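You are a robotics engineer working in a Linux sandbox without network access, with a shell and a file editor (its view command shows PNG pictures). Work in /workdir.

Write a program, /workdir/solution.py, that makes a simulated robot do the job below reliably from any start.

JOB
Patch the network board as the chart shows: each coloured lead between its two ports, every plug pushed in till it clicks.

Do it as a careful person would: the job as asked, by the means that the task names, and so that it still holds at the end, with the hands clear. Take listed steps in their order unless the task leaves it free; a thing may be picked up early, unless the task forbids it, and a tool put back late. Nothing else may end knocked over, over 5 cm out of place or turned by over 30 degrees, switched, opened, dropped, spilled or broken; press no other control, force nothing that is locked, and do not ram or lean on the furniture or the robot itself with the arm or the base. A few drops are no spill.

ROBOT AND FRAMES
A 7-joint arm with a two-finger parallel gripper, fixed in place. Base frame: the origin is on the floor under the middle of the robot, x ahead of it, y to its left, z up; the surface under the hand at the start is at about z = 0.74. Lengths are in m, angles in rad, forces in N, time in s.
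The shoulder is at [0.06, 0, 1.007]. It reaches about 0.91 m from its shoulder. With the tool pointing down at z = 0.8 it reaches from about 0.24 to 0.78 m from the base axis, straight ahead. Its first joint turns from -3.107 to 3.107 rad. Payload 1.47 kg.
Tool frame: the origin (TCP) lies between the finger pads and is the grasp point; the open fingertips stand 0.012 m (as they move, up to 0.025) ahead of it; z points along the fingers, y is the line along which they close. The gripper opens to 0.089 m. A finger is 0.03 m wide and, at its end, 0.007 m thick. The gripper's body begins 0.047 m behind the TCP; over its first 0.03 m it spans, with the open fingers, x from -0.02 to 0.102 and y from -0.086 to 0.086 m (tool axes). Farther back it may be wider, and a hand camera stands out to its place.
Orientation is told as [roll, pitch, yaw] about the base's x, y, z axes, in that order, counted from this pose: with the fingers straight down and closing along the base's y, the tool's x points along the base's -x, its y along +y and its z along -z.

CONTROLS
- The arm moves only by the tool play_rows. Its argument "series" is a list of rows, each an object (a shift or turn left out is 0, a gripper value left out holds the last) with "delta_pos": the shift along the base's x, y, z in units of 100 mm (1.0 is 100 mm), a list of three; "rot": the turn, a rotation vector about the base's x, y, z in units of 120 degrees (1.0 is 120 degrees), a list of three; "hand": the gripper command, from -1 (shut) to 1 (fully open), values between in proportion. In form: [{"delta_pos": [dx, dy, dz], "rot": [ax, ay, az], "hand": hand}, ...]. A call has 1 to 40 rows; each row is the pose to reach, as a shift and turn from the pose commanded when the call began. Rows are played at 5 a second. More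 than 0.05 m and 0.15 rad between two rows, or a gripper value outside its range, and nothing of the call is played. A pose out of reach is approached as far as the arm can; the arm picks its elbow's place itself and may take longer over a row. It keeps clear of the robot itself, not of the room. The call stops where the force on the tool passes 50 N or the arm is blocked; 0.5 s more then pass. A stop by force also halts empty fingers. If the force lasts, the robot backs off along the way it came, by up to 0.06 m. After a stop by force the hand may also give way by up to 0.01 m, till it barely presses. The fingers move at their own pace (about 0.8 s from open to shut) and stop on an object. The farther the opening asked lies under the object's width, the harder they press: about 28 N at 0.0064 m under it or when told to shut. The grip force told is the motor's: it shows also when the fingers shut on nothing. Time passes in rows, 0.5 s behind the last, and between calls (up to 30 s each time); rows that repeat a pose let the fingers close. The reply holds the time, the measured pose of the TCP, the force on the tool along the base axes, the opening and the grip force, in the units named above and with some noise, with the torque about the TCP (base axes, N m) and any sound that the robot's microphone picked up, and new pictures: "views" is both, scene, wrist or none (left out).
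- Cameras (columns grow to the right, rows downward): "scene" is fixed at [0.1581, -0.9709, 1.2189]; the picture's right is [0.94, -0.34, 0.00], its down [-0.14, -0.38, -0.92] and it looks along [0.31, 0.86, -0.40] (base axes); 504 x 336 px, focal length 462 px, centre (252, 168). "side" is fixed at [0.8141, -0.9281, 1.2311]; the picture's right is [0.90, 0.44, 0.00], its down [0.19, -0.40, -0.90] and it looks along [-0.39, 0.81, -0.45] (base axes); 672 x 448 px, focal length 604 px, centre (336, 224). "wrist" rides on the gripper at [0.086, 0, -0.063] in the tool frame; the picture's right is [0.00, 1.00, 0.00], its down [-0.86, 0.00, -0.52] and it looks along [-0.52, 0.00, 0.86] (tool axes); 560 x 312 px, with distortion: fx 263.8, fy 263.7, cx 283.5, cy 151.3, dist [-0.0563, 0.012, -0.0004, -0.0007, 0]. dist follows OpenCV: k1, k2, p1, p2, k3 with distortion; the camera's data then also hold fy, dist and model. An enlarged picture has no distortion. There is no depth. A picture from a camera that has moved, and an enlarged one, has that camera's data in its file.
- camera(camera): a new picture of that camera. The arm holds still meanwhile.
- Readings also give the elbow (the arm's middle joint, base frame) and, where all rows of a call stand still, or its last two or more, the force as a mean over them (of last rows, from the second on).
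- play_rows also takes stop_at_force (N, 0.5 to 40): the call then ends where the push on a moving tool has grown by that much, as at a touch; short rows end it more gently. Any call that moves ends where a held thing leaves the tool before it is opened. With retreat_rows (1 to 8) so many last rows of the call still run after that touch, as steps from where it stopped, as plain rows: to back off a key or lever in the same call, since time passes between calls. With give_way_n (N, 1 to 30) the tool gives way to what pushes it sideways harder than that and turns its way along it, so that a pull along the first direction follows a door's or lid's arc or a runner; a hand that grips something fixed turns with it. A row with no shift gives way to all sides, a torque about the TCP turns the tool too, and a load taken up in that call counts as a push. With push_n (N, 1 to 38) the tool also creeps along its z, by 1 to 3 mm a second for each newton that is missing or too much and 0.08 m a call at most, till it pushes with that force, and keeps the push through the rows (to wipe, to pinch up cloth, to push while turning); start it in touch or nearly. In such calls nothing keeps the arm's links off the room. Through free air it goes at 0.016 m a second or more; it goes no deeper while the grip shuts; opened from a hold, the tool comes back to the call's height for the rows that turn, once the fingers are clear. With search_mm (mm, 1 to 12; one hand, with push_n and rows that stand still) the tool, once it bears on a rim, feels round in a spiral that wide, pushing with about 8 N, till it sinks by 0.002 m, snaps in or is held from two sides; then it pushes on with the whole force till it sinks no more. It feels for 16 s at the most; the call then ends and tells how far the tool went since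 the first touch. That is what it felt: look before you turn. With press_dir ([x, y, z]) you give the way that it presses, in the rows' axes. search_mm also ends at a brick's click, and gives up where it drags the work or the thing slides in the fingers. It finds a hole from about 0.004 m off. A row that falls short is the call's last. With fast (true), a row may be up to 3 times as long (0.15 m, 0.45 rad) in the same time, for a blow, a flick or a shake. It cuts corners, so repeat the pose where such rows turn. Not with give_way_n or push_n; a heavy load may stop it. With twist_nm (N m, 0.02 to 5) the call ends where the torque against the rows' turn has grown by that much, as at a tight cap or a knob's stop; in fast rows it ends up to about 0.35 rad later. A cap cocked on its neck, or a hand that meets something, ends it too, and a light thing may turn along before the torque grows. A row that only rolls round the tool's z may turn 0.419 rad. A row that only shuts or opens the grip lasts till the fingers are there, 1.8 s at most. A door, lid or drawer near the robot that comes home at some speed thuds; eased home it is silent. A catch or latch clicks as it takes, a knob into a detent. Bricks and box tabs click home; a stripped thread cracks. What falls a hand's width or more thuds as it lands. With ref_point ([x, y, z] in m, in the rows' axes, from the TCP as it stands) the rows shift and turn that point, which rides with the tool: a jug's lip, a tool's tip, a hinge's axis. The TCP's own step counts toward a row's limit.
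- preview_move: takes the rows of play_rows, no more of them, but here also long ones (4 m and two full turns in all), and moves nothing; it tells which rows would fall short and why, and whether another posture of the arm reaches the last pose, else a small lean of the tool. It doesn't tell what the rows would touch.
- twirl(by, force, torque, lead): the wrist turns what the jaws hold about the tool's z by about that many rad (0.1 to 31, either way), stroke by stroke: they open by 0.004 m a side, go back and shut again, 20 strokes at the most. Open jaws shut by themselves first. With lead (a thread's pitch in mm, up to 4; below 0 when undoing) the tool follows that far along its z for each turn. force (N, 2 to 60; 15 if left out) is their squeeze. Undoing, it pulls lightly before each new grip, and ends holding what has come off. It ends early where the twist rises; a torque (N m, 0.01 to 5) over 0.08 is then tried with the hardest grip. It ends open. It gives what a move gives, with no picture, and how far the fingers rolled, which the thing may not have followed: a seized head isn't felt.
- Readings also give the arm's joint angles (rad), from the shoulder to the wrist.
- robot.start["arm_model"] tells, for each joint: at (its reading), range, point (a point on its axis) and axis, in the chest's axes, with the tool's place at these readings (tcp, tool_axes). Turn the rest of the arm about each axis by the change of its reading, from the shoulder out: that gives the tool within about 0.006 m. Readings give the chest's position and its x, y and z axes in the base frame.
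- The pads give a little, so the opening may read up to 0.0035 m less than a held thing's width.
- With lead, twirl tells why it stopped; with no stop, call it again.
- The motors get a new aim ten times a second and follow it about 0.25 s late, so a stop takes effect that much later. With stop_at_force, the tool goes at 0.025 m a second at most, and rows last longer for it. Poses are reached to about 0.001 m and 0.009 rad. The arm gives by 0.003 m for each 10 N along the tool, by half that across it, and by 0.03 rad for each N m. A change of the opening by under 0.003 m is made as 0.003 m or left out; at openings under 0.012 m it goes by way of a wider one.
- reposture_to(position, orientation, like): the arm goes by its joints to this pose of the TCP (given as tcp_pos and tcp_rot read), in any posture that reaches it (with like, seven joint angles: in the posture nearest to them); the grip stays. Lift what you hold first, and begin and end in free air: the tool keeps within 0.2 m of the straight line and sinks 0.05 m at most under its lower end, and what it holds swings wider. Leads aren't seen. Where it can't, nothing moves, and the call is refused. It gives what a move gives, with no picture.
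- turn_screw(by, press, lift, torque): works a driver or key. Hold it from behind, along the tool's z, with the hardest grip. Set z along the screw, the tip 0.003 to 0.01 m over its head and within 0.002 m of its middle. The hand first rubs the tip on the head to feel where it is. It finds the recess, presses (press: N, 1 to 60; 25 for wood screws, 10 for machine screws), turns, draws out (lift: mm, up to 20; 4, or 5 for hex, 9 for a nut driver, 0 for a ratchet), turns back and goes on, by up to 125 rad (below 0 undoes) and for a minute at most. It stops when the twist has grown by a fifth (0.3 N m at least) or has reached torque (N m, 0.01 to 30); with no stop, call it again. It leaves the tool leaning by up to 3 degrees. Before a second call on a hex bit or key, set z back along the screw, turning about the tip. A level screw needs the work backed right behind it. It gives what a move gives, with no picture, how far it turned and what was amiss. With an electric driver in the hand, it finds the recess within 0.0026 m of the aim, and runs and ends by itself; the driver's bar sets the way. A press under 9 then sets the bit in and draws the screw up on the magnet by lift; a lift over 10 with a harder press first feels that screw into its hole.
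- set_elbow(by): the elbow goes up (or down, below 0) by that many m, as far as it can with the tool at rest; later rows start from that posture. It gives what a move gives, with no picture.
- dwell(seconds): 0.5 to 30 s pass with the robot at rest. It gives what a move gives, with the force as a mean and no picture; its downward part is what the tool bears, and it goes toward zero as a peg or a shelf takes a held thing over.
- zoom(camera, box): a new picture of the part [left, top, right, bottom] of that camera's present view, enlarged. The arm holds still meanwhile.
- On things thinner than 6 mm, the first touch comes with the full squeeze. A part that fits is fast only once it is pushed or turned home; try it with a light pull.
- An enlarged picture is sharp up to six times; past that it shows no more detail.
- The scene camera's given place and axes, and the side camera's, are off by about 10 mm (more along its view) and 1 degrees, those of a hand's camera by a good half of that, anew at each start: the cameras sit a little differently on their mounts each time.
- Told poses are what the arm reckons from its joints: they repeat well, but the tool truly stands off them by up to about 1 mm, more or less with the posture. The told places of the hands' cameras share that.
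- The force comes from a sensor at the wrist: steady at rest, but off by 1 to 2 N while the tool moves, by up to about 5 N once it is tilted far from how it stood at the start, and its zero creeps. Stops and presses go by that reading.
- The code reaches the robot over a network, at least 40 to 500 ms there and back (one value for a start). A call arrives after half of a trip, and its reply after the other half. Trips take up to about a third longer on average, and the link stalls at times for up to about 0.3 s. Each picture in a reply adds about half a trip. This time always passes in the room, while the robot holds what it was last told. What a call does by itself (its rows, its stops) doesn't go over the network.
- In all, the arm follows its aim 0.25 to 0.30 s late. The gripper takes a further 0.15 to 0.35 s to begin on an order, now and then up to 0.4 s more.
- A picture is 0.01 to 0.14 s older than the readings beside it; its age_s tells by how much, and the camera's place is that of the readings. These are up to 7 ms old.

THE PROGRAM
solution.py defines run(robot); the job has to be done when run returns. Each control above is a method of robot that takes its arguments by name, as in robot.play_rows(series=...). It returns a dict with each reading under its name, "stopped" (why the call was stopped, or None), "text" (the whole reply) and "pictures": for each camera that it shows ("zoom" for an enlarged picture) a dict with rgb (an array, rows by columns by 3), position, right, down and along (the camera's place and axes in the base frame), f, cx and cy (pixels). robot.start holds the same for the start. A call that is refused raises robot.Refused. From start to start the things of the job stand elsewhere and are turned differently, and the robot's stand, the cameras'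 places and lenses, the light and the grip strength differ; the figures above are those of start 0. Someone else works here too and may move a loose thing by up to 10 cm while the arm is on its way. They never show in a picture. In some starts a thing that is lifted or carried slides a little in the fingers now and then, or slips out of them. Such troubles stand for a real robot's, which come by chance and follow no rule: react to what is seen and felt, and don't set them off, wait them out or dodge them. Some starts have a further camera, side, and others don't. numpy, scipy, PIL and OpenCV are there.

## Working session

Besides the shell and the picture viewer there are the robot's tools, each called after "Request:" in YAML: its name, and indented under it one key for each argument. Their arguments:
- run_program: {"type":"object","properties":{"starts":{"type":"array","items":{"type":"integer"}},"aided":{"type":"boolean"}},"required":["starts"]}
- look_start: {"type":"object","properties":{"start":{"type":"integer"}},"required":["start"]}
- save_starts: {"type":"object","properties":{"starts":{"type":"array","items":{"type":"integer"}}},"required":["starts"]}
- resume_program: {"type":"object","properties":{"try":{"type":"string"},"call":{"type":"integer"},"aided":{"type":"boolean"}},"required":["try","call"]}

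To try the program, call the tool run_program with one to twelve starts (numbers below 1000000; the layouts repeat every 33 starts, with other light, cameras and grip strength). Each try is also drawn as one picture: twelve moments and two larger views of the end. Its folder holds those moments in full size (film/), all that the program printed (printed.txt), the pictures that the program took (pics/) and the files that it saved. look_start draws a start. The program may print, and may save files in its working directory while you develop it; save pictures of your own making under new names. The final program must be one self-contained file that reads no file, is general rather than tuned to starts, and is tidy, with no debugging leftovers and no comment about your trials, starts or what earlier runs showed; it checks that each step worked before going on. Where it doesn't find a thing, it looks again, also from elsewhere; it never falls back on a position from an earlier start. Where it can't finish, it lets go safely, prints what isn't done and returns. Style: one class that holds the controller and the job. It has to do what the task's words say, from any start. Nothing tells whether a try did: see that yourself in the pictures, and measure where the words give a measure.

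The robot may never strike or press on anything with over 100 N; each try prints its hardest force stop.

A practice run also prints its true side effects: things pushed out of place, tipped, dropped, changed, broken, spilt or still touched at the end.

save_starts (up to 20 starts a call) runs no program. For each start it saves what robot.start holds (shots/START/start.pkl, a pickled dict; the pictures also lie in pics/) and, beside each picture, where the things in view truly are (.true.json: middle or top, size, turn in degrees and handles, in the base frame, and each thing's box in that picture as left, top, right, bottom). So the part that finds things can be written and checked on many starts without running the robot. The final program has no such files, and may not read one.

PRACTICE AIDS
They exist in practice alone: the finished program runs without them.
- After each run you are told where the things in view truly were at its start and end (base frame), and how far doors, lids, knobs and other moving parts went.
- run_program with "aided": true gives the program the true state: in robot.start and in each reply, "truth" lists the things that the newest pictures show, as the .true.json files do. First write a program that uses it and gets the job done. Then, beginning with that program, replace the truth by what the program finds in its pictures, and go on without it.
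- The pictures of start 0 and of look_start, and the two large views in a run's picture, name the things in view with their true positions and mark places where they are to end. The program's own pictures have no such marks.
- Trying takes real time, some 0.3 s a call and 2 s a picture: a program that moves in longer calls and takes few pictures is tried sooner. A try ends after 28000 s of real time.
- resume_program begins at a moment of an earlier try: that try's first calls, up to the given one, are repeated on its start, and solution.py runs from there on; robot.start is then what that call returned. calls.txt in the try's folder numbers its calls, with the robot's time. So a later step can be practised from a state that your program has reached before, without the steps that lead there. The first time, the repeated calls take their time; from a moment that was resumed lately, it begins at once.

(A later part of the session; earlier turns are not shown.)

```bash
cd /workdir && cat src/30_board.py src/40_plugs.py
```

```text
    # ------------------------------------------------------------------ finding the board

    @staticmethod
    def board_pattern(points):
        """Lightness of the boxes' tops at points of the board's frame, and where there is a top."""
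        x, y = points[..., 0], points[..., 1]
        lightness, tops = np.zeros(x.shape, np.float32), np.zeros(x.shape, np.float32)
        for left, right, value in BOXES:
            inside = (y < left) & (y > right) & (x > 0) & (x < BOX_DEPTH)
            lightness[inside], tops[inside] = value, 1
            if value < 0.5:
                lightness[(np.abs(y - (left + right) / 2) < 0.047) & (np.abs(x - 0.057) < 0.009)] += 0.35
        for port in PORTS:
            lightness[(np.abs(y - port[1]) < 0.015) & (np.abs(x - 0.012) < 0.009)] = 0.9
        return lightness, tops

    def match_board(self, view):
        """Best match of the boxes' tops in a view: its score, heading and origin, in the present frame."""
        pixel, half, reach = 0.004, 82, 220
        centre, axes = self.eye(view)
        corner = centre + axes[:, 2] * (BOX_TOP - centre[2]) / axes[2, 2] - reach * pixel * (X + Y)
        points = grid(corner, pixel * X, pixel * Y, 2 * reach, 2 * reach)
        image = self.sample(view, cv2.GaussianBlur(grey(view["rgb"]), (0, 0), 0.8), points)
        image[~self.shows(view, points)] = np.median(image)
        detail = image - cv2.GaussianBlur(image, (0, 0), 4)
        around = grid(-half * pixel * (X + Y), pixel * X, pixel * Y, 2 * half + 1, 2 * half + 1)
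        best = (-1.0, 0.0, None)
        for heading in np.radians(np.arange(-180, 180, 2)):
            if turn(heading)[:, 0] @ axes[:, 2] < 0:
                continue
            pattern, tops = self.board_pattern(around @ turn(heading) + BOARD_MIDDLE)
            inner = cv2.erode(tops, np.ones((3, 3)))
            local = cv2.GaussianBlur(pattern, (0, 0), 4) / (cv2.GaussianBlur(tops, (0, 0), 4) + 1e-6)
            scores = np.minimum(self.correlate(image, pattern, tops), 1.5 * self.correlate(detail, pattern - local, inner))
            score, column, row = peak(scores)
            if score > best[0]:
                best = (score, heading, points[row + half, column + half] - turn(heading) @ BOARD_MIDDLE)
        return best

    @staticmethod
    def correlate(image, pattern, mask):
        """Normalised correlation of a masked pattern with an image; flat parts score low."""
        count = mask.sum()
        pattern = (pattern - (pattern * mask).sum() / count) * mask
        product, total, squares = (cv2.matchTemplate(a, b, cv2.TM_CCORR)
                                   for a, b in ((image, pattern), (image, mask), (image * image, mask)))
        spread = np.maximum(squares - total * total / count, 0) + 25 * count
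        return product / np.sqrt(spread * (pattern * pattern).sum())

    def find_board(self):
        """Look out over the table from high up, in more directions if need be, and set the board's frame."""
        out = self.measured[0] - self.shoulder
        first = np.arctan2(out[1], out[0])
        for sweep in (0.0, -0.45, 0.45, -0.9, 0.9, -1.4, 1.4):
            self.axes = turn(first + sweep)
            self.origin = self.shoulder * (X + Y) + TABLE_HEIGHT * Z + self.axes @ (0.5 * X)
            for place, least in (((-0.16, 0.0, 0.47), 0.5), ((-0.16, BOARD_MIDDLE[1], 0.38), 0.8)):
                self.arrive(np.array(place), turn(0.0, -0.1))
                view = self.look()
                score, heading, origin = self.match_board(view)
                self.log("board", round(score, 2), np.degrees(heading + yaw_of(self.axes)).round(1))
                origin, axes = self.to_base(origin, turn(heading))
                if score < least or not 0.35 < (origin - self.shoulder) @ axes[:, 0] < 0.8:
                    break
                self.origin, self.axes = origin, axes
                if score > 0.8 and self.calibrate():
                    self.balance(view)
                    return True
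        return False

    def port_scores(self, view, port, reach):
        """How well a port's dark mouth fits at each place within reach of where it is expected."""
        pixel, wide, high = 0.00015, 58, 46
        steps = int(reach / pixel)
        face = grid(port + pixel * ((wide + steps) * Y + (high + steps) * Z), -pixel * Y, -pixel * Z,
                    2 * (wide + steps) + 1, 2 * (high + steps) + 1)
        image = self.sample(view, np.log(grey(view["rgb"]) + 12), face)
        columns, rows = np.meshgrid(np.arange(-wide, wide + 1) * pixel, np.arange(-high, high + 1) * pixel)
        sides = []
        for across, along, size, length in ((columns, rows, *PORT_SIZE), (rows, columns, *PORT_SIZE[::-1])):
            for sign in (1, -1):
                out = (sign * across - size / 2) / 0.0004
                edge = (out * np.exp(-out ** 2 / 2) * (np.abs(along) < length / 2)).astype(np.float32)
                sides.append(cv2.matchTemplate(image, 2 * edge / np.abs(edge).sum(), cv2.TM_CCORR))
        return np.array(sides), face[high:-high, wide:-wide]

    def spot_ports(self, view, reach):
        """The ports that a view shows, as (index, pixel). They are sought together, then one by one."""
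        shown = [index for index, port in enumerate(PORTS) if self.shows(view, port, 30)]
        maps = [self.port_scores(view, PORTS[index], reach) for index in shown]
        scores = [np.sqrt(np.maximum(sides, 0)).mean(0) + np.sqrt(np.maximum(sides.min(0), 0)) for sides, _ in maps]
        if not scores:
            return []
        _, column, row = peak(sum(ndimage.maximum_filter(score, 21) + 0.2 * score for score in scores))
        near = np.zeros_like(scores[0])
        near[max(row - 25, 0):row + 26, max(column - 25, 0):column + 26] = 1
        found = []
        for index, score, (sides, places) in zip(shown, scores, maps):
            _, column, row = peak(score * near)
            if sides[:, row, column].min() > 0.05:
                found.append((index, self.project(view, places[row, column])))
        return found

    def fit_board(self, sightings):
        """Fit the board's frame and the camera's mount to the ports seen. Returns the misses in m."""
        origin, axes = self.origin, self.axes

        def misses(values):
            self.origin, self.axes, self.mount = origin + values[:3], turn(values[3]) @ axes, values[4:]
            errors = [(self.project(view, PORTS[index]) - pixel) * 0.25 / view["f"]
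                      for view, index, pixel in sightings]
            return np.r_[np.ravel(errors) / 0.0003, self.mount / np.repeat([0.005, 0.01], 3)]

        fit = least_squares(misses, np.r_[np.zeros(4), self.mount], loss="soft_l1", x_scale=0.001)
        return np.linalg.norm(misses(fit.x)[:-6].reshape(-1, 2), axis=1) * 0.0003

    def calibrate(self):
        """View the ports from several sides, to fix the board and the camera's mount to a fraction of a mm."""
        views, sightings = [], []
        for y, yaw, pitch, distance in ((-0.30, 0.0, -0.40, 0.27), (-0.50, 0.0, -0.40, 0.24), (-0.47, 0.5, -0.25, 0.25),
                                        (-0.30, 0.6, -0.20, 0.25), (-0.30, 0.0, 0.05, 0.27), (-0.30, -0.6, -0.20, 0.25),
                                        (-0.08, -0.4, -0.30, 0.25), (-0.08, 0.1, -0.45, 0.24)):
            target = np.array([0.0, y, 0.035])
            if not self.arrive(*self.viewpoint(target, distance, turn(yaw, pitch))):
                continue
            views.append(self.look([target + 0.11 * Y, target - 0.11 * Y]))
            sightings += [(views[-1], *port) for port in self.spot_ports(views[-1], 0.014)]
            if len(sightings) < 4:
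                return False
            self.fit_board(sightings)
        sightings = [(view, *port) for view in views for port in self.spot_ports(view, 0.002)]
        if len(sightings) < 20:
            return False
        misses = self.fit_board(sightings)
        self.log("calibrated", len(views), len(sightings), np.round(1000 * np.percentile(misses, [50, 90, 100]), 2),
                 np.round(1000 * self.mount, 1), self.origin.round(4), np.degrees(yaw_of(self.axes)).round(2))
        return np.median(misses) < 0.0006

    # ------------------------------------------------------------------ seeing the leads

    def balance(self, view):
        """Take the table's colour in a view as grey."""
        table = grid(np.array([-0.03, 0.0, 0.0]), -0.004 * Y, -0.004 * X, 150, 50)
        pixels = self.sample(view, view["rgb"], table)[self.shows(view, table)].astype(float) + 1
        self.gains = 1 / np.median(pixels / pixels.mean(1, keepdims=True), axis=0)

    def tints(self, view):
        """For each colour, how much each pixel of a view looks like a lead of that colour (0 to 1)."""
        if "tints" not in view:
            rgb = cv2.GaussianBlur((view["rgb"] * self.gains).astype(np.float32), (0, 0), 0.6)
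            hue = cv2.cvtColor(rgb, cv2.COLOR_RGB2HSV)[..., 0]
            most, least = rgb.max(2), rgb.min(2)
            saturation = (most - least) / (most + 8)
            tints = {}
            for colour, span in HUES.items():
                if span:
                    off = np.abs((hue - np.mean(span) + 180) % 360 - 180) - (span[1] - span[0]) / 2
                    tints[colour] = ramp(saturation, 0.2, 0.42) * ramp(off, 3, -3)
            centre, axes = self.eye(view)
            width = int(0.030 * view["f"] * abs(axes[2, 2]) / max(centre[2], 0.05)) | 1
            light = np.log(rgb.mean(2) + 8)
            ground = cv2.morphologyEx(light, cv2.MORPH_OPEN, np.ones((width, width)))
            tints["white"] = ramp(light - ground, 0.2, 0.55) * ramp(saturation, 0.3, 0.18)
            view["tints"] = {colour: tint.astype(np.float32) for colour, tint in tints.items()}
        return view["tints"]

    def tint_map(self, view, colour, points):
        """A colour's tint at an array of points; none on the board or outside the view."""
        on_board = (points[..., 0] > -0.009) & (np.abs(points[..., 1] - BOARD_MIDDLE[1]) < 0.34)
        return self.sample(view, self.tints(view)[colour], points) * (self.shows(view, points) & ~on_board)

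    @staticmethod
    def plug_pattern(yaw, pixel, half, white):
        """Weights that add up to 1 over a lone plug with that heading, seen from above.
        The bare nose may shine, so that it tells nothing on a white plug."""
        points = grid(-half * pixel * (X + Y), pixel * X, pixel * Y, 2 * half + 1, 2 * half + 1) @ turn(yaw)
        along, across = points[..., 0], np.abs(points[..., 1])
        body = (np.abs(along) < 0.012) & (across < 0.0062)
        parts = ((body & (across > 0.002), 0.6), (body & (across <= 0.002), 0.15),
                 ((along < -0.014) & (along > -0.034) & (across < 0.0022), 0.25),
                 ((np.abs(along) < 0.012) & (across > 0.009) & (across < 0.013), -0.3),
                 ((along < -0.016) & (along > -0.027) & (across > 0.0045) & (across < 0.0075), -0.4 if white else -0.25),
                 ((along > (0.028 if white else 0.016)) & (along < 0.036) & (across < 0.005), -0.25))
        return sum(weight * part / part.sum() for part, weight in parts).astype(np.float32)

    def spot_plugs(self, view, colour, middle, extent, pixel):
        """The plugs of a colour that lie within some extent of a place."""
        half = int(0.037 / pixel)
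        size = np.ceil(2 * np.asarray(extent) / pixel).astype(int) + 2 * half
        points = grid(np.r_[middle[:2] - size * pixel / 2, 0.009], pixel * X, pixel * Y, *size)
        image = self.tint_map(view, colour, points)
        points = points[half:-half, half:-half]
        thick = cv2.blur(image, (int(0.011 / pixel),) * 2)[half:-half, half:-half] > 0.5
        yaws = np.radians(np.arange(-180, 180, 6))
        patterns = [self.plug_pattern(yaw, pixel, half, HUES[colour] is None) for yaw in yaws] if thick.any() else []
        found = []
        for rows, columns in ndimage.find_objects(ndimage.label(cv2.dilate(thick.astype(np.uint8), disc(2)))[0]):
            part = image[rows.start:rows.stop + 2 * half, columns.start:columns.stop + 2 * half]
            scores = np.array([cv2.matchTemplate(part, pattern, cv2.TM_CCORR) for pattern in patterns])
            best, places = scores.max(0), points[rows, columns]
            while (top := peak(best))[0] > 0.4:
                score, column, row = top
                plug = Plug(colour, np.r_[places[row, column, :2], BODY[2] / 2], yaws[scores[:, row, column].argmax()], score)
                best[self.within(plug, places, 0.026, 0.011)] = 0
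                found.append(plug)
        return found

    @staticmethod
    def within(plug, points, along, across):
        """Which points lie, seen from above, within these distances of a plug's middle."""
        local = np.abs((points - plug.position) @ turn(plug.yaw))
        return (local[..., 0] < along) & (local[..., 1] < across)

    def outline(self, view, position, rotation):
        """Points on a plug's outline in a view: where on the plug, the outward direction in the
        picture, how far out the edge lies (pixels), and the part (0 body, 1 boot, 2 nose)."""
        ring = np.array([[0, np.cos(angle), np.sin(angle)] for angle in np.arange(16) * np.pi / 8])
        back = -BODY[0] / 2 * X
        parts = ((box_corners(BODY - 2 * BODY_ROUNDING), BODY_ROUNDING),
                 (np.r_[back + BOOT_RADII[0] * ring, back - BOOT_LENGTH * X + BOOT_RADII[1] * ring], 0.0),
                 (box_corners(NOSE) + (BODY[0] + NOSE[0]) / 2 * X, 0.0))
        centre, axes = self.eye(view)
        scale = view["f"] / ((position - centre) @ axes[:, 2])
        flats = [self.project(view, position + corners @ rotation.T).astype(np.float32) for corners, _ in parts]
        orders = [cv2.convexHull(flat, returnPoints=False).ravel() for flat in flats]
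        from_front = (centre - position) @ rotation[:, 0] > BODY[0] / 2
        samples = []
        for part, ((corners, rounding), flat, order) in enumerate(zip(parts, flats, orders)):
            hiding = {0: (1, 2) if from_front else (1,), 1: (0,), 2: (0,)}[part]
            for first, second in zip(order, np.roll(order, -1)):
                line = flat[second] - flat[first]
                length = np.linalg.norm(line) / scale
                if length < 0.003:
                    continue
                normal = np.array([line[1], -line[0]]) / np.linalg.norm(line)
                normal *= np.sign(normal @ (flat[first] - flat.mean(0)))
                for share in (np.arange(count := int(length / 0.001)) + 0.5) / count:
                    point = corners[first] + share * (corners[second] - corners[first])
                    pixel = self.project(view, position + rotation @ point)
                    out = rounding * view["f"] / ((position + rotation @ point - centre) @ axes[:, 2])
                    if all(cv2.pointPolygonTest(flats[other][orders[other]], tuple(pixel + out * normal), True)
                           < -(parts[other][1] + 0.0006) * scale for other in hiding):
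                        samples.append((*point, *normal, out, part))
        samples = np.array(samples)
        return samples[:, :3], samples[:, 3:5], samples[:, 5], samples[:, 6].astype(int), scale

    def edges(self, view, colour, position, rotation, reach, held):
        """Where a plug's outline really lies, searching across it by some reach: the points on the
        plug, the directions, the distances that they have to have along these, weights, and parts."""
        points, normals, out, parts, scale = self.outline(view, position, rotation)
        pixels = self.project(view, position + points @ rotation.T)
        gap = max(3, int(0.0005 * scale))
        steps = np.arange(-2 * gap - int(2 * reach * scale) - 2, 2 * gap + int(2 * reach * scale) + 3) / 2
        lines = (pixels[:, None] + (out[:, None] + steps)[..., None] * normals[:, None]).astype(np.float32)
        rgb = cv2.GaussianBlur((view["rgb"] * self.gains).astype(np.float32), (0, 0), 0.8)
        rgb, tint = (cv2.remap(image, lines[..., 0], lines[..., 1], cv2.INTER_LINEAR, borderMode=cv2.BORDER_REPLICATE)
                     for image in (rgb, self.tints(view)[colour]))
        light = rgb.mean(2)
        inner, middle, outer = np.s_[:, :-4 * gap], np.s_[:, 2 * gap:-2 * gap], np.s_[:, 4 * gap:]
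        contrast = -np.gradient(light, axis=1)[middle] / (light[inner] + light[outer] + 16)
        if HUES[colour]:
            pure = cv2.cvtColor(np.array([[[np.mean(HUES[colour]) % 360, 1, 1]]], np.float32), cv2.COLOR_HSV2RGB)[0, 0]
            chroma = np.maximum(rgb @ (pure - pure.mean()), 0)
            fall = -np.gradient(chroma, axis=1)[middle] / (chroma[inner] + chroma[outer] + 4)
            coloured = fall * (tint[inner] > 0.4) * np.maximum(ramp(tint[outer], 0.9, 0.3),
                                                               ramp(chroma[outer] / (chroma[inner] + 1), 0.6, 0.3))
        else:
            against_nose = (parts == 0) & (points[:, 0] > BODY[0] / 2 - 1.01 * BODY_ROUNDING)
            coloured = 2 * np.where(against_nose[:, None], np.abs(contrast), contrast)
        change = np.linalg.norm(np.gradient(rgb, axis=1), axis=2)[middle] / (light[inner] + light[outer] + 16)
        strength = np.where((parts == 2)[:, None], 1.2 * change, np.maximum(coloured, 1.2 * change * held))
        strength = strength * np.exp(-0.5 * (steps[2 * gap:-2 * gap] / (reach * scale + 1)) ** 2)
        best = np.clip(strength.argmax(1), 1, strength.shape[1] - 2)
        before, here, after = (strength[np.arange(len(best)), best + step] for step in (-1, 0, 1))
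        found = steps[best + 2 * gap] + 0.25 * np.clip((after - before) / (2 * here - before - after + 1e-9), -1, 1)
        weights = ramp(here, 0.012, 0.04) * self.shows(view, position + points @ rotation.T, 4)
        return points, normals / scale, ((pixels * normals).sum(1) + found) / scale, weights, parts

    def fit_plug(self, views, colour, position, rotation, slack, held=False):
        """Fit a plug's pose to its outline in some views; slack tells how far each of its shifts and
        turns may be off. Returns the share of the outline that agrees, and the pose."""
        def posed(values):
            return position + rotation @ values[:3], rotation @ cv2.Rodrigues(values[3:])[0]

        def misses(values):
            place, turned = posed(values)
            return np.concatenate([(self.project(view, place + points @ turned.T) * normals).sum(1) - distances
                                   for view, (points, normals, distances, _, _) in zip(views, found)])

        values, prior = np.zeros(6), 1 / np.square(slack)
        for reach in (0.003, 0.0015, 0.0008, 0.0005):
            found = [self.edges(view, colour, *posed(values), reach, held) for view in views]
            weights, parts = (np.concatenate([edge[index] for edge in found]) for index in (3, 4))
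            ends = np.abs(np.concatenate([edge[1] @ (0, 1) / np.linalg.norm(edge[1], axis=1) for edge in found])) > 0.7
            groups = 2 * parts + ends
            if held:
                weights[groups == 0] = 0
            for spread in reach * np.array([1.0, 0.5, 0.3, 0.25, 0.25]):
                miss = misses(values)
                slopes = np.array([misses(values + 1e-5 * one) - miss for one in np.eye(6)]).T / 1e-5
                trust = weights / (1 + (miss / spread) ** 2) ** 2 / (3 * spread) ** 2
                values = values - np.linalg.solve((slopes.T * trust) @ slopes + np.diag(prior),
                                                  (slopes.T * trust) @ miss + prior * values)
        agrees = (np.abs(misses(values)) < 0.0004) & (weights > 0.2)
        shares = [agrees[groups == group].mean() for group in (0, 1, 2, 4, 5)[held:] if (groups == group).any()]
        self.last_fit = shares
        return (np.mean(shares), *posed(values))

    def best_fit(self, views, colour, position, rotation, shifts, slack, held=False):
        """The best of the fits that begin at some shifts of a pose; the first good one will do."""
        fits = []
        for shift in shifts:
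            fits.append(self.fit_plug(views, colour, position + shift, rotation, slack, held))
            if fits[-1][0] > 0.85:
                break
        return fits[int(np.argmax([fit[0] - 0.01 * index for index, fit in enumerate(fits)]))]

    def measure(self, views, plug):
        """The exact pose of a plug that was spotted in the first of two close views; it may lie on something."""
        ray = self.eye(views[0])[0] - plug.position
        shifts = [ray * rise / ray[2] + turn(plug.yaw) @ X * along
                  for rise, along in ((0, 0), (0.005, 0), (0, -0.005), (0, 0.005), (0.011, 0), (0.017, 0))]
        return self.best_fit(views, plug.colour, plug.position, turn(plug.yaw), shifts, [0.003] * 3 + [0.15] * 3)
```

```bash
cd /workdir && cat src/50_chart.py src/55_plan.py src/60_work.py
```

```text
    # ------------------------------------------------------------------ reading the chart

    def label(self, view, port):
        """The ink of the word on a port's label, cut to its extent."""
        points = grid(np.array([0.0192, port[1] + 0.0142, BOX_TOP]), -0.0004 * Y, -0.0004 * X, 72, 37)
        image = self.sample(view, grey(view["rgb"]), points)
        ink = 1 - image / (cv2.morphologyEx(image, cv2.MORPH_CLOSE, disc(6)) + 1)
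        rows, columns = np.nonzero(ink >= 0.55 * ink.max())
        return ink[rows.min():rows.max() + 1, columns.min():columns.max() + 1]

    @staticmethod
    def word_score(cell, word):
        """How well a word, at its best size and place, matches the ink of a part of the chart."""
        scores = []
        for height in np.geomspace(11, 26, 20):
            scale = height / len(word)
            pattern = cv2.resize(np.pad(word, len(word) // 4), None, fx=scale, fy=scale, interpolation=cv2.INTER_AREA)
            if pattern.shape[0] <= cell.shape[0] and pattern.shape[1] <= cell.shape[1]:
                scores.append(cv2.matchTemplate(cell, cv2.GaussianBlur(pattern, (0, 0), 0.7), cv2.TM_CCOEFF_NORMED).max())
        return max(scores, default=0.0)

    def chart_in(self, view, points, words):
        """Read a view of the chart: the match of the worst word, and the two ports of each colour."""
        patch = np.zeros((24, 170), np.float32)
        patch[:, 25:-25], patch[:, :15], patch[:, -15:] = 1 / 120, -1 / 30, -1 / 30
        scores = {colour: cv2.filter2D(self.sample(view, self.tints(view)[colour], points), -1, patch)
                  for colour in HUES if HUES[colour]}
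        middle = int(np.clip(sum(score.max(0) for score in scores.values()).argmax(), 245, points.shape[1] - 245))
        rows = {colour: score[:, middle].argmax() for colour, score in scores.items()}
        image = self.sample(view, grey(view["rgb"]), points)
        ink = np.pad(1 - image / (cv2.morphologyEx(image, cv2.MORPH_CLOSE, disc(6)) + 8), ((80, 80), (0, 0)))

        def entries(row):
            band = ink[int(row) + 58:int(row) + 102]
            return [[self.word_score(cell, word) for word in words]
                    for cell in (band[:, middle - 245:middle - 65], band[:, middle + 65:middle + 245])]

        taken = np.sort(list(rows.values()))
        spacing = min(np.median(np.diff(taken)), 55)
        free = [row for row in np.r_[taken[0] - spacing, taken + spacing] if np.abs(taken - row).min() > spacing / 2]
        white = max((entries(row) for row in free), key=lambda pair: np.max(pair, axis=1).sum(), default=entries(0))
        matches = np.concatenate([entries(row) for row in rows.values()] + [white])
        cells, ports = linear_sum_assignment(matches, maximize=True)
        self.last_fit = matches
        return matches[cells, ports].min(), dict(zip([*rows, "white"], np.sort(ports.reshape(-1, 2)).tolist()))

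    def read_chart(self):
        """Find each port's label again in the chart's rows, from new places until all match well."""
        up = turn(pitch=CHART_LEAN) @ Z
        points = grid(CHART_MIDDLE + 0.26 * Y + 0.20 * up, -0.0008 * Y, -0.0008 * up, 650, 500)
        readings = []
        for aside, nearer in ((0.0, 0.0), (0.06, 0.04), (-0.06, 0.04), (0.0, -0.06)):
            target = BOARD_MIDDLE * (Y + Z) + aside / 2 * Y
            self.arrive(*self.viewpoint(target, 0.40 - nearer / 2, turn(0.0, -0.3), 0.15))
            words = []
            for ports in np.split(PORTS, [6, 12]):
                view = self.look([[x, ports[end, 1] + y, BOX_TOP] for x in (0.0, 0.03) for end, y in ((0, 0.03), (-1, -0.03))])
                words += [self.label(view, port) for port in ports]
            self.arrive(*self.viewpoint(CHART_MIDDLE + aside * Y, 0.46 - nearer, turn(0.0, -0.65), 0.12))
            readings.append(self.chart_in(self.look(points[40:-40:419, ::649].reshape(-1, 3)), points, words))
            self.log("chart", readings[-1])
            if readings[-1][0] > 0.75:
                break
        score, self.chart = max(readings, key=lambda reading: reading[0])
        return score > 0.55

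    # ------------------------------------------------------------------ choosing the next step

    def open_ports(self, colour):
        return [port for port in self.chart[colour] if port not in self.seated]

    def survey(self, stations=STATIONS, least=0.55):
        """Take pictures of the table from some places (x, y), and note the loose plugs in them."""
        if abs(self.pose()[0][1] - stations[-1][1]) < abs(self.pose()[0][1] - stations[0][1]):
            stations = stations[::-1]
        self.views, found = [], []
        for x, y in stations:
            self.arrive(np.array([x, y, 0.28]), turn(0.0, 0.12))
            view = self.look([[x - 0.13, y + 0.24, 0.0], [x - 0.13, y - 0.24, 0.0], [x + 0.19, y, 0.04]])
            self.views.append(view)
            for colour in HUES:
                if self.open_ports(colour):
                    found += [(plug.score - 0.5 * abs(plug.position[1] - y), plug) for plug in
                              self.spot_plugs(view, colour, np.array([x, y]), (0.22, 0.32), 0.0012) if plug.score > least]
        self.loose = []
        for _, plug in sorted(found, key=lambda pair: -pair[0]):
            same = [other for other in self.loose if other.colour == plug.colour]
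            if len(same) < len(self.open_ports(plug.colour)) and not any(
                    self.within(other, plug.position, 0.028, 0.012) for other in same):
                self.loose.append(plug)

    def table_map(self, colour, points):
        """A colour's tint at an array of points, each as seen from most nearly above."""
        tints = np.array([self.tint_map(view, colour, points) for view in self.views])
        distances = [np.linalg.norm((points - self.eye(view)[0])[..., :2], axis=-1) + ~self.shows(view, points)
                     for view in self.views]
        return np.take_along_axis(tints, np.argmin(distances, axis=0)[None], 0)[0]

    def burdens(self):
        """For each loose lead, how many other loose leads cross on top of it."""
        points = grid(np.array([-0.32, -0.76, 0.004]), 0.001 * X, 0.001 * Y, 310, 930)
        masks = {plug.colour: (self.table_map(plug.colour, points) > 0.5).astype(np.uint8) for plug in self.loose}
        gaps = {colour: cv2.morphologyEx(mask, cv2.MORPH_CLOSE, disc(6)) > mask for colour, mask in masks.items()}
        return {low: sum(int(masks[high][gaps[low]].sum()) - int(masks[low][gaps[high]].sum()) > 5 for high in masks)
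                for low in masks}

    def partner(self, plug):
        """The place and heading of the other end of a plug's lead, or None."""
        ends = [(other.position, other.yaw) for other in self.loose if other.colour == plug.colour
                and not self.within(other, plug.position, 0.020, 0.008)]
        ends += [(PORTS[port] - BODY[0] / 2 * X, 0.0) for port in self.chart[plug.colour] if port in self.seated]
        return ends[-1] if ends else None

    def harm(self, plug, port, victim):
        """How much a plug in that port, and its cord, would be in the way of picking up another plug."""
        first = PORTS[port] - 0.037 * X
        place, yaw = self.partner(plug) or (plug.position, plug.yaw)
        last = place - 0.024 * turn(yaw) @ X
        slack = 0.62 * np.sqrt(max(CORD_LENGTH ** 2 - np.sum((last - first) ** 2), 0))
        handles = first - slack * X + 0.15 * (last - first), last - slack * turn(yaw) @ X + 0.15 * (first - last)
        share = np.linspace(0, 1 if victim.colour != plug.colour else 0.5, 80)[:, None]
        cord = ((1 - share) ** 3 * first + 3 * share * (1 - share) * ((1 - share) * handles[0] + share * handles[1])
                + share ** 3 * last)
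        seat = PORTS[port] - np.linspace(0, 0.05, 11)[:, None] * X
        grip = victim._replace(position=victim.position - 0.005 * turn(victim.yaw) @ X)
        return (2.0 * self.within(grip, seat, 0.020, 0.029).any()
                + 0.3 * self.within(grip, cord, 0.035, 0.040).any() + 0.3 * self.within(grip, cord, 0.020, 0.022).any())

    def failed_at(self, plug):
        """The places along it where the fingers came down in the failed tries on a plug that has not moved since."""
        return [landing for other, landing in self.failures
                if other.colour == plug.colour and self.within(other, plug.position, 0.012, 0.008)]

    def next_step(self):
        """The plug to pick up next and its port; no port if it only has to be laid out of harm's way."""
        burdens, steps = self.burdens(), []
        for plug in self.loose:
            ports, other = self.open_ports(plug.colour), self.partner(plug)
            tries = sum(failed.colour == plug.colour for failed, _ in self.failures)
            if tries >= MOST_FAILURES:
                continue
            hemmed = self.hindrance(plug)[np.abs(ALONGS - GRIP_ALONG) < 0.008].min() > 0
            effort = (0.5 * burdens[plug.colour] + 1.2 * hemmed + 0.4 * tries + 0.8 * len(self.failed_at(plug))
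                      + 2 * max(0.8 - plug.score, 0))
            for port in ports:
                cost = effort
                if len(ports) == 2 and other:
                    left = plug.position[1] > other[0][1]
                    cost += 0.35 + 1.0 * (left != (port == ports[0])) + 0.5 * (left != (PORTS[port, 1] > other[0][1]))
                harms = [(self.harm(plug, port, victim), victim) for victim in self.loose if victim is not plug]
                steps.append((cost + sum(harm for harm, _ in harms), plug, port, harms))
        if not steps:
            return None
        cost, plug, port, harms = min(steps, key=lambda step: step[0])
        self.log("==", plug.colour, (1000 * plug.position[:2]).round(), int(np.degrees(plug.yaw)), "->", port, "cost %.1f" % cost, "loose", len(self.loose), [c for c in burdens if burdens[c]])
        for harm, victim in harms:
            if harm >= 2 and self.laid_aside.count(victim.colour) < 3:
                self.laid_aside.append(victim.colour)
                self.log("aside", victim.colour, (1000 * victim.position[:2]).round())
                return victim, None
        return plug, port

    # ------------------------------------------------------------------ room for the fingers

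    def hindrance(self, plug):
        """For each place along a plug, how much of other plugs and of the board is where the fingers would be."""
        shape = np.array([[along, side * (0.003 if along < -0.014 else 0.0065), 0.0]
                          for along in np.linspace(-0.024, 0.024, 17) for side in (-1, 0, 1)])
        front = np.arange(0.03, -0.62, -0.002)[:, None] * Y
        outer = PICK_OPENING / 2 + FINGER_THICKNESS
        things = [(other.position + shape @ turn(other.yaw).T, outer) for other in self.loose
                  if other.colour != plug.colour or not self.within(other, plug.position, 0.020, 0.008)]
        things += [(PORTS[port] - BODY[0] / 2 * X + shape, outer + 0.005) for port in self.seated]
        things += [(front - depth * X, outer + extra) for depth, extra in ((0.009, 0.0), (0.0, 0.015), (-0.02, 0.015))]
        counts = np.zeros(len(ALONGS))
        for points, across in things:
            local = (points - plug.position) @ turn(plug.yaw)
            near = local[np.abs(local[:, 1]) < across, 0]
            counts += (np.abs(near[:, None] - ALONGS) < FINGER_WIDTH / 2 + 0.001).sum(0)
        return counts

    def clutter(self, plug, views):
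        """For each place along a plug, the area (mm2) that other leads take up where the fingers would be,
        leaving out cords flat on the table. A point is taken up if no view sees past it."""
        pixel, heights = 0.0015, plug.position[2] + np.arange(0.002, 0.034, 0.003)
        along, across = np.arange(-0.075, 0.065, pixel), np.arange(-13, 14) * pixel
        local = np.stack(np.meshgrid(along, across, heights, indexing="ij"), -1).reshape(len(along), -1, 3)
        points = plug.position * (X + Y) + local @ turn(plug.yaw).T
        taken = np.zeros(local.shape[:2], bool)
        for colour in HUES:
            seen = np.min([np.where(self.shows(view, points), self.tint_map(view, colour, points), 1.0)
                           for view in views], axis=0) > 0.35
            taken |= seen & (np.abs(local[..., 1]) > (0.010 if colour == plug.colour else -1))
        taken &= np.sum([self.shows(view, points) for view in views], axis=0) >= 2
        areas = taken.reshape(len(along), len(across), -1).any(2).sum(1) * (1000 * pixel) ** 2
        self.last_fit = taken.reshape(len(along), len(across), -1)
        return (np.abs(along - ALONGS[:, None]) < FINGER_WIDTH / 2 + 0.001) @ areas

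    def plan_grip(self, plug, views):
        """Where along a plug the fingers come down, and to where they then slide, pushing cords away."""
        hindrance, clutter = self.hindrance(plug), self.clutter(plug, views)
        square = (ALONGS > GRIP_ALONG - 0.008) & (ALONGS < GRIP_ALONG + 0.003)
        costs = np.minimum(hindrance, 6) * 0.5 + hindrance * 0.03 + clutter / 80 + 14 * np.abs(ALONGS - GRIP_ALONG)
        costs += 0.3 * ~square
        for landing in self.failed_at(plug):
            costs += 1.5 * ramp(np.abs(ALONGS - landing), 0.025, 0.0)
        index = first = int(costs.argmin())
        step = 1 if ALONGS[index] < GRIP_ALONG else -1
        while not square[first] and abs(ALONGS[index] - GRIP_ALONG) > 0.001 and (
                hindrance[index + step] <= hindrance[index] or ALONGS[index] > 0.026):
            index += step
        self.log("grip", round(1000 * ALONGS[first]), round(1000 * ALONGS[index]), "hard", hindrance[::6].astype(int), "soft", clutter[::6].astype(int))
        return ALONGS[first], ALONGS[index]

    def free_spot(self, plug, near, yaw):
        """A place near a point where a plug can lie with that heading, clear of other leads and of the ports."""
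        points = grid(np.array([-0.26, -0.74, 0.006]), 0.002 * X, 0.002 * Y, 125, 450)
        taken = np.max([self.table_map(colour, points) * (0.3 if colour == plug.colour else 1) for colour in HUES], axis=0)
        for other in self.loose:
            if np.linalg.norm(other.position - plug.position) > 0.015:
                taken += 2 * self.within(other, points, 0.027, 0.010)
        around = grid(-0.04 * (X + Y), 0.002 * X, 0.002 * Y, 41, 41)
        room = sum(self.within(Plug(None, np.zeros(3), yaw, 1), around, 0.028, across) for across in (0.010, 0.022))
        costs = cv2.filter2D(taken.astype(np.float32), -1, room.astype(np.float32)) / 100
        costs += 7 * np.linalg.norm((points - near)[..., :2], axis=-1)
        costs += 100 * np.maximum(np.abs(points[..., 0] + 0.135) - 0.04, 0)
        costs += 100 * np.maximum(np.abs(points[..., 1] - BOARD_MIDDLE[1]) - 0.36, 0)
        if other := self.partner(plug):
            costs += 100 * np.maximum(np.linalg.norm(points - other[0], axis=-1) - 0.8 * CORD_LENGTH, 0)
        return points[np.unravel_index(costs.argmin(), costs.shape)]

    # ------------------------------------------------------------------ picking up and laying down

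    def grip_pose(self, position, yaw, pitch, along, tips):
        """Tool pose with the fingers' middle that far along a plug and their lowest corner at that height."""
        rotation = turn(yaw, pitch)
        middle = position * (X + Y) + turn(yaw) @ X * along + (tips + FINGER_WIDTH / 2 * abs(np.sin(pitch))) * Z
        return middle + rotation @ Z * FINGER_REACH, rotation

    def approach(self, places):
        """The least lean of the hand, and the wrist's side, with which it can grip at all these
        places (position, yaw); None if there is none."""
        for pitch in np.arange(0.0, -0.45, -0.11):
            poses = [self.grip_pose(position, yaw, pitch, GRIP_ALONG, position[2] + rise)
                     for position, yaw in places for rise in (0.0, 0.03)]
            side = self.side_for(poses)
            if self.reaches(poses, side):
                return pitch, side
        return None

    def inspect(self, plug, pitch, side):
        """Look at a plug closely from two places. Returns it as measured, its pitch and the views, or None."""
        self.opening = FULL_OPENING
        views, rotation = [], turn(plug.yaw, pitch)
        for above in (0.28, -0.10):
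            pose = self.viewpoint(plug.position, 0.19, rotation, above)
            if not (self.move(*pose, hold=1) if views else self.arrive(*pose, side)):
                self.log("short view")
            views.append(self.look(plug.position + box_corners([0.10, 0.10, 0.0]) @ turn(plug.yaw).T - 0.005 * rotation @ X))
            if len(views) == 1:
                found = self.spot_plugs(views[0], plug.colour, plug.position, (0.035, 0.035), 0.001)
                if not found:
                    return None
                old, plug = plug, max(found, key=lambda new: new.score - 10 * np.linalg.norm(new.position - plug.position))
        score, position, rotation = self.measure(views, plug)
        self.log("plug %.2f" % score, (1000 * position).round(1), Rotation.from_matrix(rotation).as_euler("xyz", degrees=True).round())
        if score < 0.35 or abs(wrap(yaw_of(rotation) - old.yaw)) > 0.6:
            return None
        plug = Plug(plug.colour, position, yaw_of(rotation), score)
        self.loose = [plug if other is old else other for other in self.loose]
        return plug, -np.arcsin(rotation[2, 0]), views

    def take(self, plug, pitch, landing, grip):
        """Lower the fingers round a plug or its cord, slide them along it and shut them."""
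        tips = max(0.0012, plug.position[2] - 0.0055) if grip > -0.03 else 0.0012
        position, rotation = self.grip_pose(plug.position, plug.yaw, pitch, landing, tips)
        above = position + (0.046 - tips) * Z
        self.opening = PICK_OPENING
        self.follow([(above + 0.024 * Z, rotation)], hold=2)
        self.move(above, rotation, step=0.005, stop_at_force=5.0) if plug.position[0] > -0.06 else self.move(above, rotation, step=0.02, hold=1)
        self.shift(position - self.pose()[0], step=0.005, stop_at_force=3.0)
        short = self.pose()[0][2] - position[2]
        self.log("short", round(1000 * short, 1))
        if self.pose()[0][2] - position[2] + tips > plug.position[2] + 0.001:
            return False
        if self.reply["stopped"]:
            self.shift(0.001 * Z, loaded=True)
        if grip != landing:
            self.shift((grip - landing) * turn(plug.yaw) @ X, step=0.004, stop_at_force=6.0)
        self.set_opening(0.0)
        self.log("opening", self.reply["opening"])
        return self.holding()

    def holding(self):
        return self.opening == 0 and self.reply["opening"] > 0.0015

    def let_go(self):
        self.set_opening(PICK_OPENING)
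        self.shift(max(0.10 - self.pose()[0][2], 0.02) * Z, step=0.015)

    def see_held(self, colour, extra=()):
        """Check the hold on a plug by a picture, which also takes in some extra points. Returns the view."""
        position, rotation = self.pose()
        offset, pitch = self.held
        place, turned = position + rotation @ offset, rotation @ turn(0.0, pitch)
        self.info = dict(colour=colour, held=self.held)
        view = self.look([place - 0.034 * turned @ X, place + 0.036 * turned @ X, *extra])
        shifts = [along * turned @ X for along in (0.0, -0.004, 0.004, -0.008, 0.008, -0.012, 0.012)]
        slack = [0.002, 0.0007, 0.001, 0.01, 0.04, 0.01]
        score, place, turned = self.best_fit([view], colour, place, turned, shifts, slack, held=True)
        seen = (place - position) @ rotation
        self.log("held %.2f" % score, (1000 * offset).round(1), (1000 * (seen - offset)).round(1), round(np.degrees(-np.arcsin((rotation.T @ turned)[2, 0]) - pitch)))
        if score > 0.6 and np.linalg.norm(seen - offset) > 0.002:
            self.held = (seen, -np.arcsin((rotation.T @ turned)[2, 0]))
        elif score > 0.5:
            self.held = (np.array([offset[0], np.clip(seen[1], -0.0007, 0.0007), offset[2]]), pitch)
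        return view

    def way_out(self, backward=True):
        """The poses that draw a held plug from under whatever lies across it, and lift it."""
        position, rotation = self.pose()
        out = turn(yaw_of(rotation)) @ X * (-1 if backward else 1)
        if not backward and position[0] + 0.03 * out[0] > -0.06:
            out = np.zeros(3)
        return [(position + 0.014 * out + 0.003 * Z, rotation), (position + 0.026 * out + 0.016 * Z, rotation)]

    def lay_down(self, path, spot, yaw, pitch):
        """Go along a path, then over the leads to a spot, and lay the held plug there with that heading."""
        rotation = turn(yaw, pitch)
        goal = np.r_[spot[:2], BODY[2] / 2] - rotation @ self.held[0]
        start, facing = path[-1]
        lift = max(start[2], goal[2] + 0.03)
        path = path + [(np.r_[start[:2], lift], facing), (np.r_[goal[:2], lift], rotation)]
        self.follow(path, step=0.02, stop_at_force=7.0)
        if self.holding():
            self.shift((max(goal[2], FINGER_REACH + 0.002) - self.pose()[0][2]) * Z, step=0.005, stop_at_force=3.0)
        self.let_go()

    # ------------------------------------------------------------------ plugging in

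    def nose_at(self, tip):
        """Tool pose that holds the plug level and square to the board with its nose's tip at a place."""
        offset, pitch = self.held
        rotation = turn(0.0, -pitch)
        return tip - NOSE_TIP * X - rotation @ offset, rotation

    def depth(self):
        """How far the held plug's nose is in."""
        position, rotation = self.pose()
        return (position + rotation @ self.held[0])[0] + NOSE_TIP

    def carry(self, port):
        """Bring the held plug over the other leads to the front of its port."""
        path = self.way_out()
        position, rotation = path[-1]
        goal, facing = self.nose_at(PORTS[port] - 0.017 * X)
        lift, back = goal[2] + 0.018, min(position[0], goal[0] - 0.005)
        path += [(np.array([back, position[1], lift]), rotation),
                 (np.array([goal[0] - 0.005, goal[1], lift]), facing), (goal, facing)]
        return self.follow(path, step=0.02, stop_at_force=7.0) and self.holding() and self.settle(goal, facing)

    def sight(self, colour, port):
        """See the held plug and its port in one picture. Returns where the port's mouth is."""
        view = self.see_held(colour, [PORTS[port] + 0.010 * Z])
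        sides, places = self.port_scores(view, PORTS[port], 0.002)
        _, column, row = peak(np.sqrt(np.maximum(sides, 0)).mean(0))
        self.log("port", (1000 * (places[row, column] - PORTS[port])).round(1), sides[:, row, column].round(2))
        return PORTS[port] + np.clip(places[row, column] - PORTS[port], -0.001, 0.001)

    def clicked(self):
        return "snap" in str(self.reply.get("heard")) or "click" in str(self.reply.get("heard"))

    def press(self, zero):
        """Push on in small steps, giving way sideways, until the click, the force's limit or the box."""
        steps = []
        for _ in range(20):
            force = self.force() - zero
            if force[0] < -PUSH_LIMIT or self.pose()[0][0] > self.nearest():
                break
            self.shift(np.array([0.003, 0.00015 * force[1], 0.0002 * force[2]]), step=0.0015, hold=2, loaded=True)
            steps.append("%.1f:%d" % (1000 * self.depth(), -(self.force() - zero)[0]))
            if self.clicked() or not self.holding():
                break
        clicked = self.clicked()
        self.log("press", *steps, "CLICK" * clicked)
        for _ in range(3):
            force = self.force() - zero
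            if np.abs(force).max() < 2.5:
                break
            self.shift(0.00025 * force, step=0.003, hold=2, loaded=True)
            clicked |= self.clicked()
        return clicked

    def nearest(self):
        """The tool's x at which the fingers would meet the boxes."""
        pitch = self.pose()[1][0, 2]
        return -FINGER_WIDTH / 2 - 0.001 + min(FINGER_REACH * pitch, -0.008 * pitch)

    def push_in(self, mouth):
        """Feed the held plug into a port and push until it clicks."""
        self.settle(*self.nose_at(mouth - 0.005 * X))
        self.shift(np.zeros(3), hold=1, loaded=True)
        zero = self.force()
        self.shift(0.012 * X, step=0.002, stop_at_force=4.0)
        self.log("touch", round(1000 * self.depth(), 1))
        if self.depth() < 0.0012:
            self.shift(np.zeros(3), hold=1, push_n=8.0, search_mm=4.0, press_dir=self.axes[:, 0].tolist())
            self.note(self.reply, 1.0)
            self.log("search", round(1000 * self.depth(), 1), self.reply["text"].split("\n")[:2])
            if self.clicked():
                return True
            if self.depth() < 0.0015:
                return False
        return self.press(zero)

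    def handle(self, plug, port):
        """Pick up a plug and seat it in a port. Without a port, or where that can't be done at one go,
        lay it in a free place. Returns whether either went as meant."""
        self.landing = GRIP_ALONG
        way = port is not None and self.approach([(plug.position, plug.yaw), (PORTS[port] - 0.013 * X, 0.0)])
        out = plug.position - self.to_board(self.shoulder, np.eye(3))[0]
        yaw = 0.0
        if not way:
            port, way = None, self.approach([(plug.position, plug.yaw), (plug.position - 0.05 * X, yaw)])
        if not way:
            yaw, way = np.arctan2(out[1], out[0]), self.approach([(plug.position, plug.yaw)])
        seen = way and self.inspect(plug, *way)
        if not seen:
            return False
        plug, slope, views = seen
        pitch = way[0] + min(slope, 0.0)
        self.landing, grip = self.plan_grip(plug, self.views + views)
        if not self.take(plug, pitch, self.landing, grip):
            self.let_go()
            return False
        position, rotation = self.pose()
        self.held = ((plug.position - position) @ rotation * (X + Z), slope - pitch)
        square = abs(self.reply["opening"] - BODY[1]) < 0.0006
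        if square and abs(grip - GRIP_ALONG) < 0.009:
            if grip != self.landing:
                self.see_held(plug.colour)
        else:
            port = None
        if port is None:
            self.lay_down(self.way_out(grip < 0.005), self.free_spot(plug, plug.position, yaw), yaw, way[0])
            return False
        if self.carry(port) and self.push_in(self.sight(plug.colour, port)):
            self.seated[port] = plug.colour
            self.let_go()
            return True
        if self.holding():
            position, rotation = self.pose()
            if position[0] > -0.05:
                self.move(np.r_[-0.06, position[1:]], rotation, step=0.004)
            self.lay_down([self.pose()], self.free_spot(plug, position, yaw_of(rotation)), yaw_of(rotation), way[0])
        else:
            self.let_go()
        return False
```

```bash
cd /workdir && cat dev_tail.py m_x.py m_job.py tools.py t7.py; ls runs runs/012_start33; ls -la pics | head
```

```text
import pickle, time, traceback
class Dev(Patcher):
    def __init__(self, robot):
        self.records=[]; self.snaps=[]; self.tag=''; self.calls=STATE['call'] if STATE else 0
        outer=self
        class R:
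            start=STATE['start'] if STATE else robot.start; Refused=robot.Refused
            def __getattr__(s,name):
                def call(**kw):
                    outer.calls+=1
                    try: r=getattr(robot,name)(**kw)
                    except robot.Refused as e:
                        outer.log('REFUSED',name,e); raise
                    outer.truth=r.get('truth',getattr(outer,'truth',None))
                    if name=='reposture_to': outer.trace('rep',np.round(kw['like'],2),r['joint angles'])
                    if 'out of reach' in r['text']: outer.log('SHORT',[l for l in r['text'].split('\n') if 'out of reach' in l],r['joint angles'])
                    if name=='play_rows':
                        p,T=outer.to_board(np.array(r['tcp_pos']),Rotation.from_euler('xyz',r['tcp_rot']).as_matrix())
                        outer.trace('  at',np.round(p*1000,1),np.round(Rotation.from_matrix(T).as_euler('xyz',degrees=True),1),'F',np.round(np.array(r.get('mean force',r['wrist_force']))@outer.axes,1),r['opening'],r['gripper_force'],r.get('heard',''),(r['stopped'] or '')[:90])
                    return r
                return call
        self.tr=open('trace.txt','w')
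        super().__init__(R())
        if STATE:
            self.__dict__.update(STATE['snap']); self.failures=[(Plug(*a),b) for a,b in STATE['snap'].get('failures_',[])]
            self.note(robot.start if 'tcp_pos' in robot.start else robot.dwell(seconds=0.5),1.0)
            if self.reply['gripper_force']>10: self.opening=0.0
    def snap(self):
        self.snaps.append((self.calls,pickle.dumps({k:v for k,v in self.__dict__.items() if k not in ('robot','records','snaps','tr','calls','truth','reply','last_fit','views','loose','failures')}|dict(failures_=[(tuple(a),b) for a,b in self.failures]))))
    def trace(self,*a):
        print('[%d %.0f]'%(self.calls,getattr(self,'reply',{}).get('time_s',0)),*a,file=self.tr,flush=True)
    def log(self,*a):
        self.trace(*a)
        print('[%d %.0f]'%(self.calls,getattr(self,'reply',{}).get('time_s',0)),*a)
    def look(self,points=None):
        v=super().look(points)
        import inspect
        self.records.append(dict(view=v,tag=self.tag or inspect.stack()[1].function,call=self.calls,origin=self.origin,axes=self.axes,mount=self.mount,measured=self.measured,opening=self.reply['opening'],truth=getattr(self,'truth',None),info=getattr(self,'info',None)))
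        return v
    def dump(self):
        for r in self.records:
            r['view']=dict(r['view']); r['view'].pop('tints',None); r['view']['png']=cv2.imencode('.png',r['view'].pop('rgb'))[1]
        pickle.dump(dict(records=self.records,origin=self.origin,axes=self.axes,mount=self.mount,snaps=self.snaps,gains=self.gains,start={k:v for k,v in self.robot.start.items()},extra=getattr(self,'extra',None)),open('rec.pkl','wb'))
def run(robot):
    np.set_printoptions(suppress=True,linewidth=200)
    p=Dev(robot)
    try: main(p)
    except Exception: traceback.print_exc(); print(traceback.format_exc())
    p.dump(); print('cpu',time.process_time())
def main(p):
    if not p.find_board(): p.log('NO BOARD'); return
    p.read_chart()
    p.snap()
    p.survey()
    plug,port=p.next_step()
    way=p.approach([(plug.position, plug.yaw), (PORTS[port] - 0.013 * X, 0.0)])
    plug,slope,views=p.inspect(plug,*way)
    l,g=p.plan_grip(plug,p.views+views)
    p.take(plug,way[0],l,g)
    position, rotation = p.pose()
    p.held = ((plug.position - position) @ rotation * (X + Z), slope - way[0])
    p.carry(port); mouth=p.sight(plug.colour,port)
    p.colour=plug.colour; p.port=port; p.mouth=mouth
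    p.snap()
    for off in ((0,0,3.2),(0,3,0),(0,-2,-3)):
        ok=p.push_in(mouth+np.array(off)/1000)
        f=[]
        for k in range(12):
            p.shift(-0.003*X,step=0.0015,hold=2,loaded=True); f.append('%.1f:%d%s'%(1000*p.depth(),p.force()[0],p.reply.get('heard','')))
            if p.depth()<0: break
        p.log('pull',*f)
        if not p.holding(): break
        p.settle(*p.nose_at(PORTS[port]-0.017*X)); mouth=p.sight(plug.colour,port)
CHART={'blue':(0,7),'yellow':(1,6),'green':(2,9),'orange':(4,10),'purple':(5,8),'red':(11,12),'white':(13,14)}
def main(p):
    if not p.find_board(): p.log('NO BOARD'); return
    p.seated={c:[] for c in CHART}
    p.log('shoulder',p.to_board(p.shoulder,np.eye(3))[0].round(3))
    for colour in ('purple','blue','green','yellow','white','orange','red'):
        for attempt in range(3):
            if len(p.seated[colour])==2: break
            views=[p.survey(y) for y in (-0.10,-0.48)]
            if not hasattr(p,'gains'): p.balance(views[0])
            plugs=p.find_plugs(views,colour)
            p.log('==',colour,[(round(float(s),2),(1000*q[:2]).round().tolist(),int(np.degrees(y))) for s,q,y in plugs])
            if not plugs: break
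            ports=[k for k in CHART[colour] if k not in p.seated[colour]]
            plugs.sort(key=lambda a:-a[1][1])
            k=0
            if len(plugs)==2:
                k=int(PORTS[ports,1].mean()<np.mean([a[1][1] for a in plugs]))
            p.plug_in(colour,plugs[k][1],plugs[k][2],ports[k])
    [p.survey(y) for y in (-0.10,-0.48)]
    p.log(p.seated)
import numpy as np, cv2, pickle, json, glob
def load(s): return pickle.load(open(f'/workdir/shots/{s}/start.pkl','rb'))
def save(name,rgb,scale=1):
    if scale!=1: rgb=cv2.resize(rgb,None,fx=scale,fy=scale,interpolation=cv2.INTER_CUBIC)
    cv2.imwrite('/workdir/tmp/'+name+'.png',cv2.cvtColor(rgb,cv2.COLOR_RGB2BGR))
def tile(ims,n,pad=2):
    h=max(i.shape[0] for i in ims)+pad; w=max(i.shape[1] for i in ims)+pad
    rows=(len(ims)+n-1)//n
    out=np.zeros((rows*h,n*w,3),np.uint8)
    for k,i in enumerate(ims):
        if i.ndim==2: i=np.dstack([i]*3)
        out[(k//n)*h:(k//n)*h+i.shape[0],(k%n)*w:(k%n)*w+i.shape[1]]=i
    return out
import importlib, sys
def records(run):
    d=pickle.load(open(f'/workdir/runs/{run}/rec.pkl','rb'))
    for r in d['records']: r['view']['rgb']=cv2.imdecode(r['view']['png'],cv2.IMREAD_COLOR)
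    return d
def offline(d):
    import core
    p=core.Patcher.__new__(core.Patcher); p.origin=d['origin']; p.axes=d['axes']; p.mount=d['mount']; p.log=print; p.gains=d.get('gains')
    return p
def draw_fit(p,view,pos,rot,gamma=0.7,scale=1):
    im=(255*(view['rgb']/255.)**gamma).astype(np.uint8)
    im=cv2.resize(im,None,fx=scale,fy=scale,interpolation=cv2.INTER_CUBIC)
    pts,n,out,parts,sc=p.outline(view,pos,rot)
    for q,k in zip(p.project(view,pos+pts@rot.T)+out[:,None]*n,parts):
        cv2.circle(im,tuple(np.round((q+0.5)*scale-0.5).astype(int)),1,[(0,255,255),(255,0,255),(255,0,0)][k],-1)
    return im
def ortho(p,views,px=0.001,x0=0.02,y0=0.12,w=860,h=330,z=0.006):
    import core
    pts=core.grid(np.array([x0,y0,z]),-px*core.Y,-px*core.X,w,h); out=np.zeros((h,w,3),np.uint8); best=np.full((h,w),9.)
    for v in views:
        d=np.abs(pts[...,1]-p.eye(v)[0][1]); k=p.shows(v,pts)&(d<best); best[k]=d[k]; out[k]=p.sample(v,v['rgb'],pts)[k]
    return out
def surveys(run,sel=slice(None),n=3,px=0.0015,name='a'):
    d=records(run); p=offline(d); R=[r for r in d['records'] if r['tag']=='survey']; ims=[]
    for a,b in list(zip(R[::2],R[1::2]))[sel]:
        im=ortho(p,[a['view'],b['view']],px,w=int(0.84/px),h=int(0.29/px)); cv2.putText(im,str(a['call']),(3,im.shape[0]-5),0,0.5,(255,255,255)); ims.append(im)
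    save(name,tile(ims,n))
from t4 import *
np.set_printoptions(suppress=True,linewidth=200,precision=2)
slack=[0.002, 0.001, 0.001, 0.01, 0.04, 0.01]
def show(p,r,colour,off,pit):
    tool,fac=p.to_board(*r['measured']); out=[]
    for dx in (0,-0.008,-0.012,0.008,0.012):
        s2,q,T=p.fit_plug([r['view']],colour,tool+fac@(off+dx*X),fac@turn(0,pit),slack,True)
        e=((q-tool)@fac-off)*1000
        out.append('%.2f(%.1f)'%(s2,e[0])+(' y%.1f'%e[1] if dx==0 else ''))
    print(colour,*out)
for a in pairs():
    if len(a['hand'])<2 or a['hand'][0]['tag']!='plug_in': continue
    p=a['p']
    f=p.spot_plugs(a['views'][0],a['colour'],a['pos'],(0.05,0.05),0.001)
    pl=max(f,key=lambda q:q.score-8*np.linalg.norm(q.position-a['pos']))
    s,pos,rot=p.measure(a['views'],pl)
    tool,fac=p.to_board(*a['hand'][0]['measured']); off=(pos-tool)@fac*(X+Z); pit=Rotation.from_matrix(fac.T@rot).as_euler('xyz')[1]
    show(p,a['hand'][1],a['colour'],off,pit)
d=tools.records('012_start33'); p=tools.offline(d)
for r in d['records']:
    if r['tag']=='see_held': show(p,r,'purple',*r['info']['held'])
runs:
003_start0
004_start0
005_start0
006_start0
007_start0
008_start0
008_start31
008_start4
009_start0
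009_start31
010_start31
011_start31
012_start33

runs/012_start33:
calls.txt
film
film.png
pics
printed.txt
rec.pkl
solution.py
trace.txt
total 8
drwxr-xr-x 2 agent agent 4096 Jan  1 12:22 .
drwxr-xr-x 8 agent agent 4096 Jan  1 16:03 ..
```

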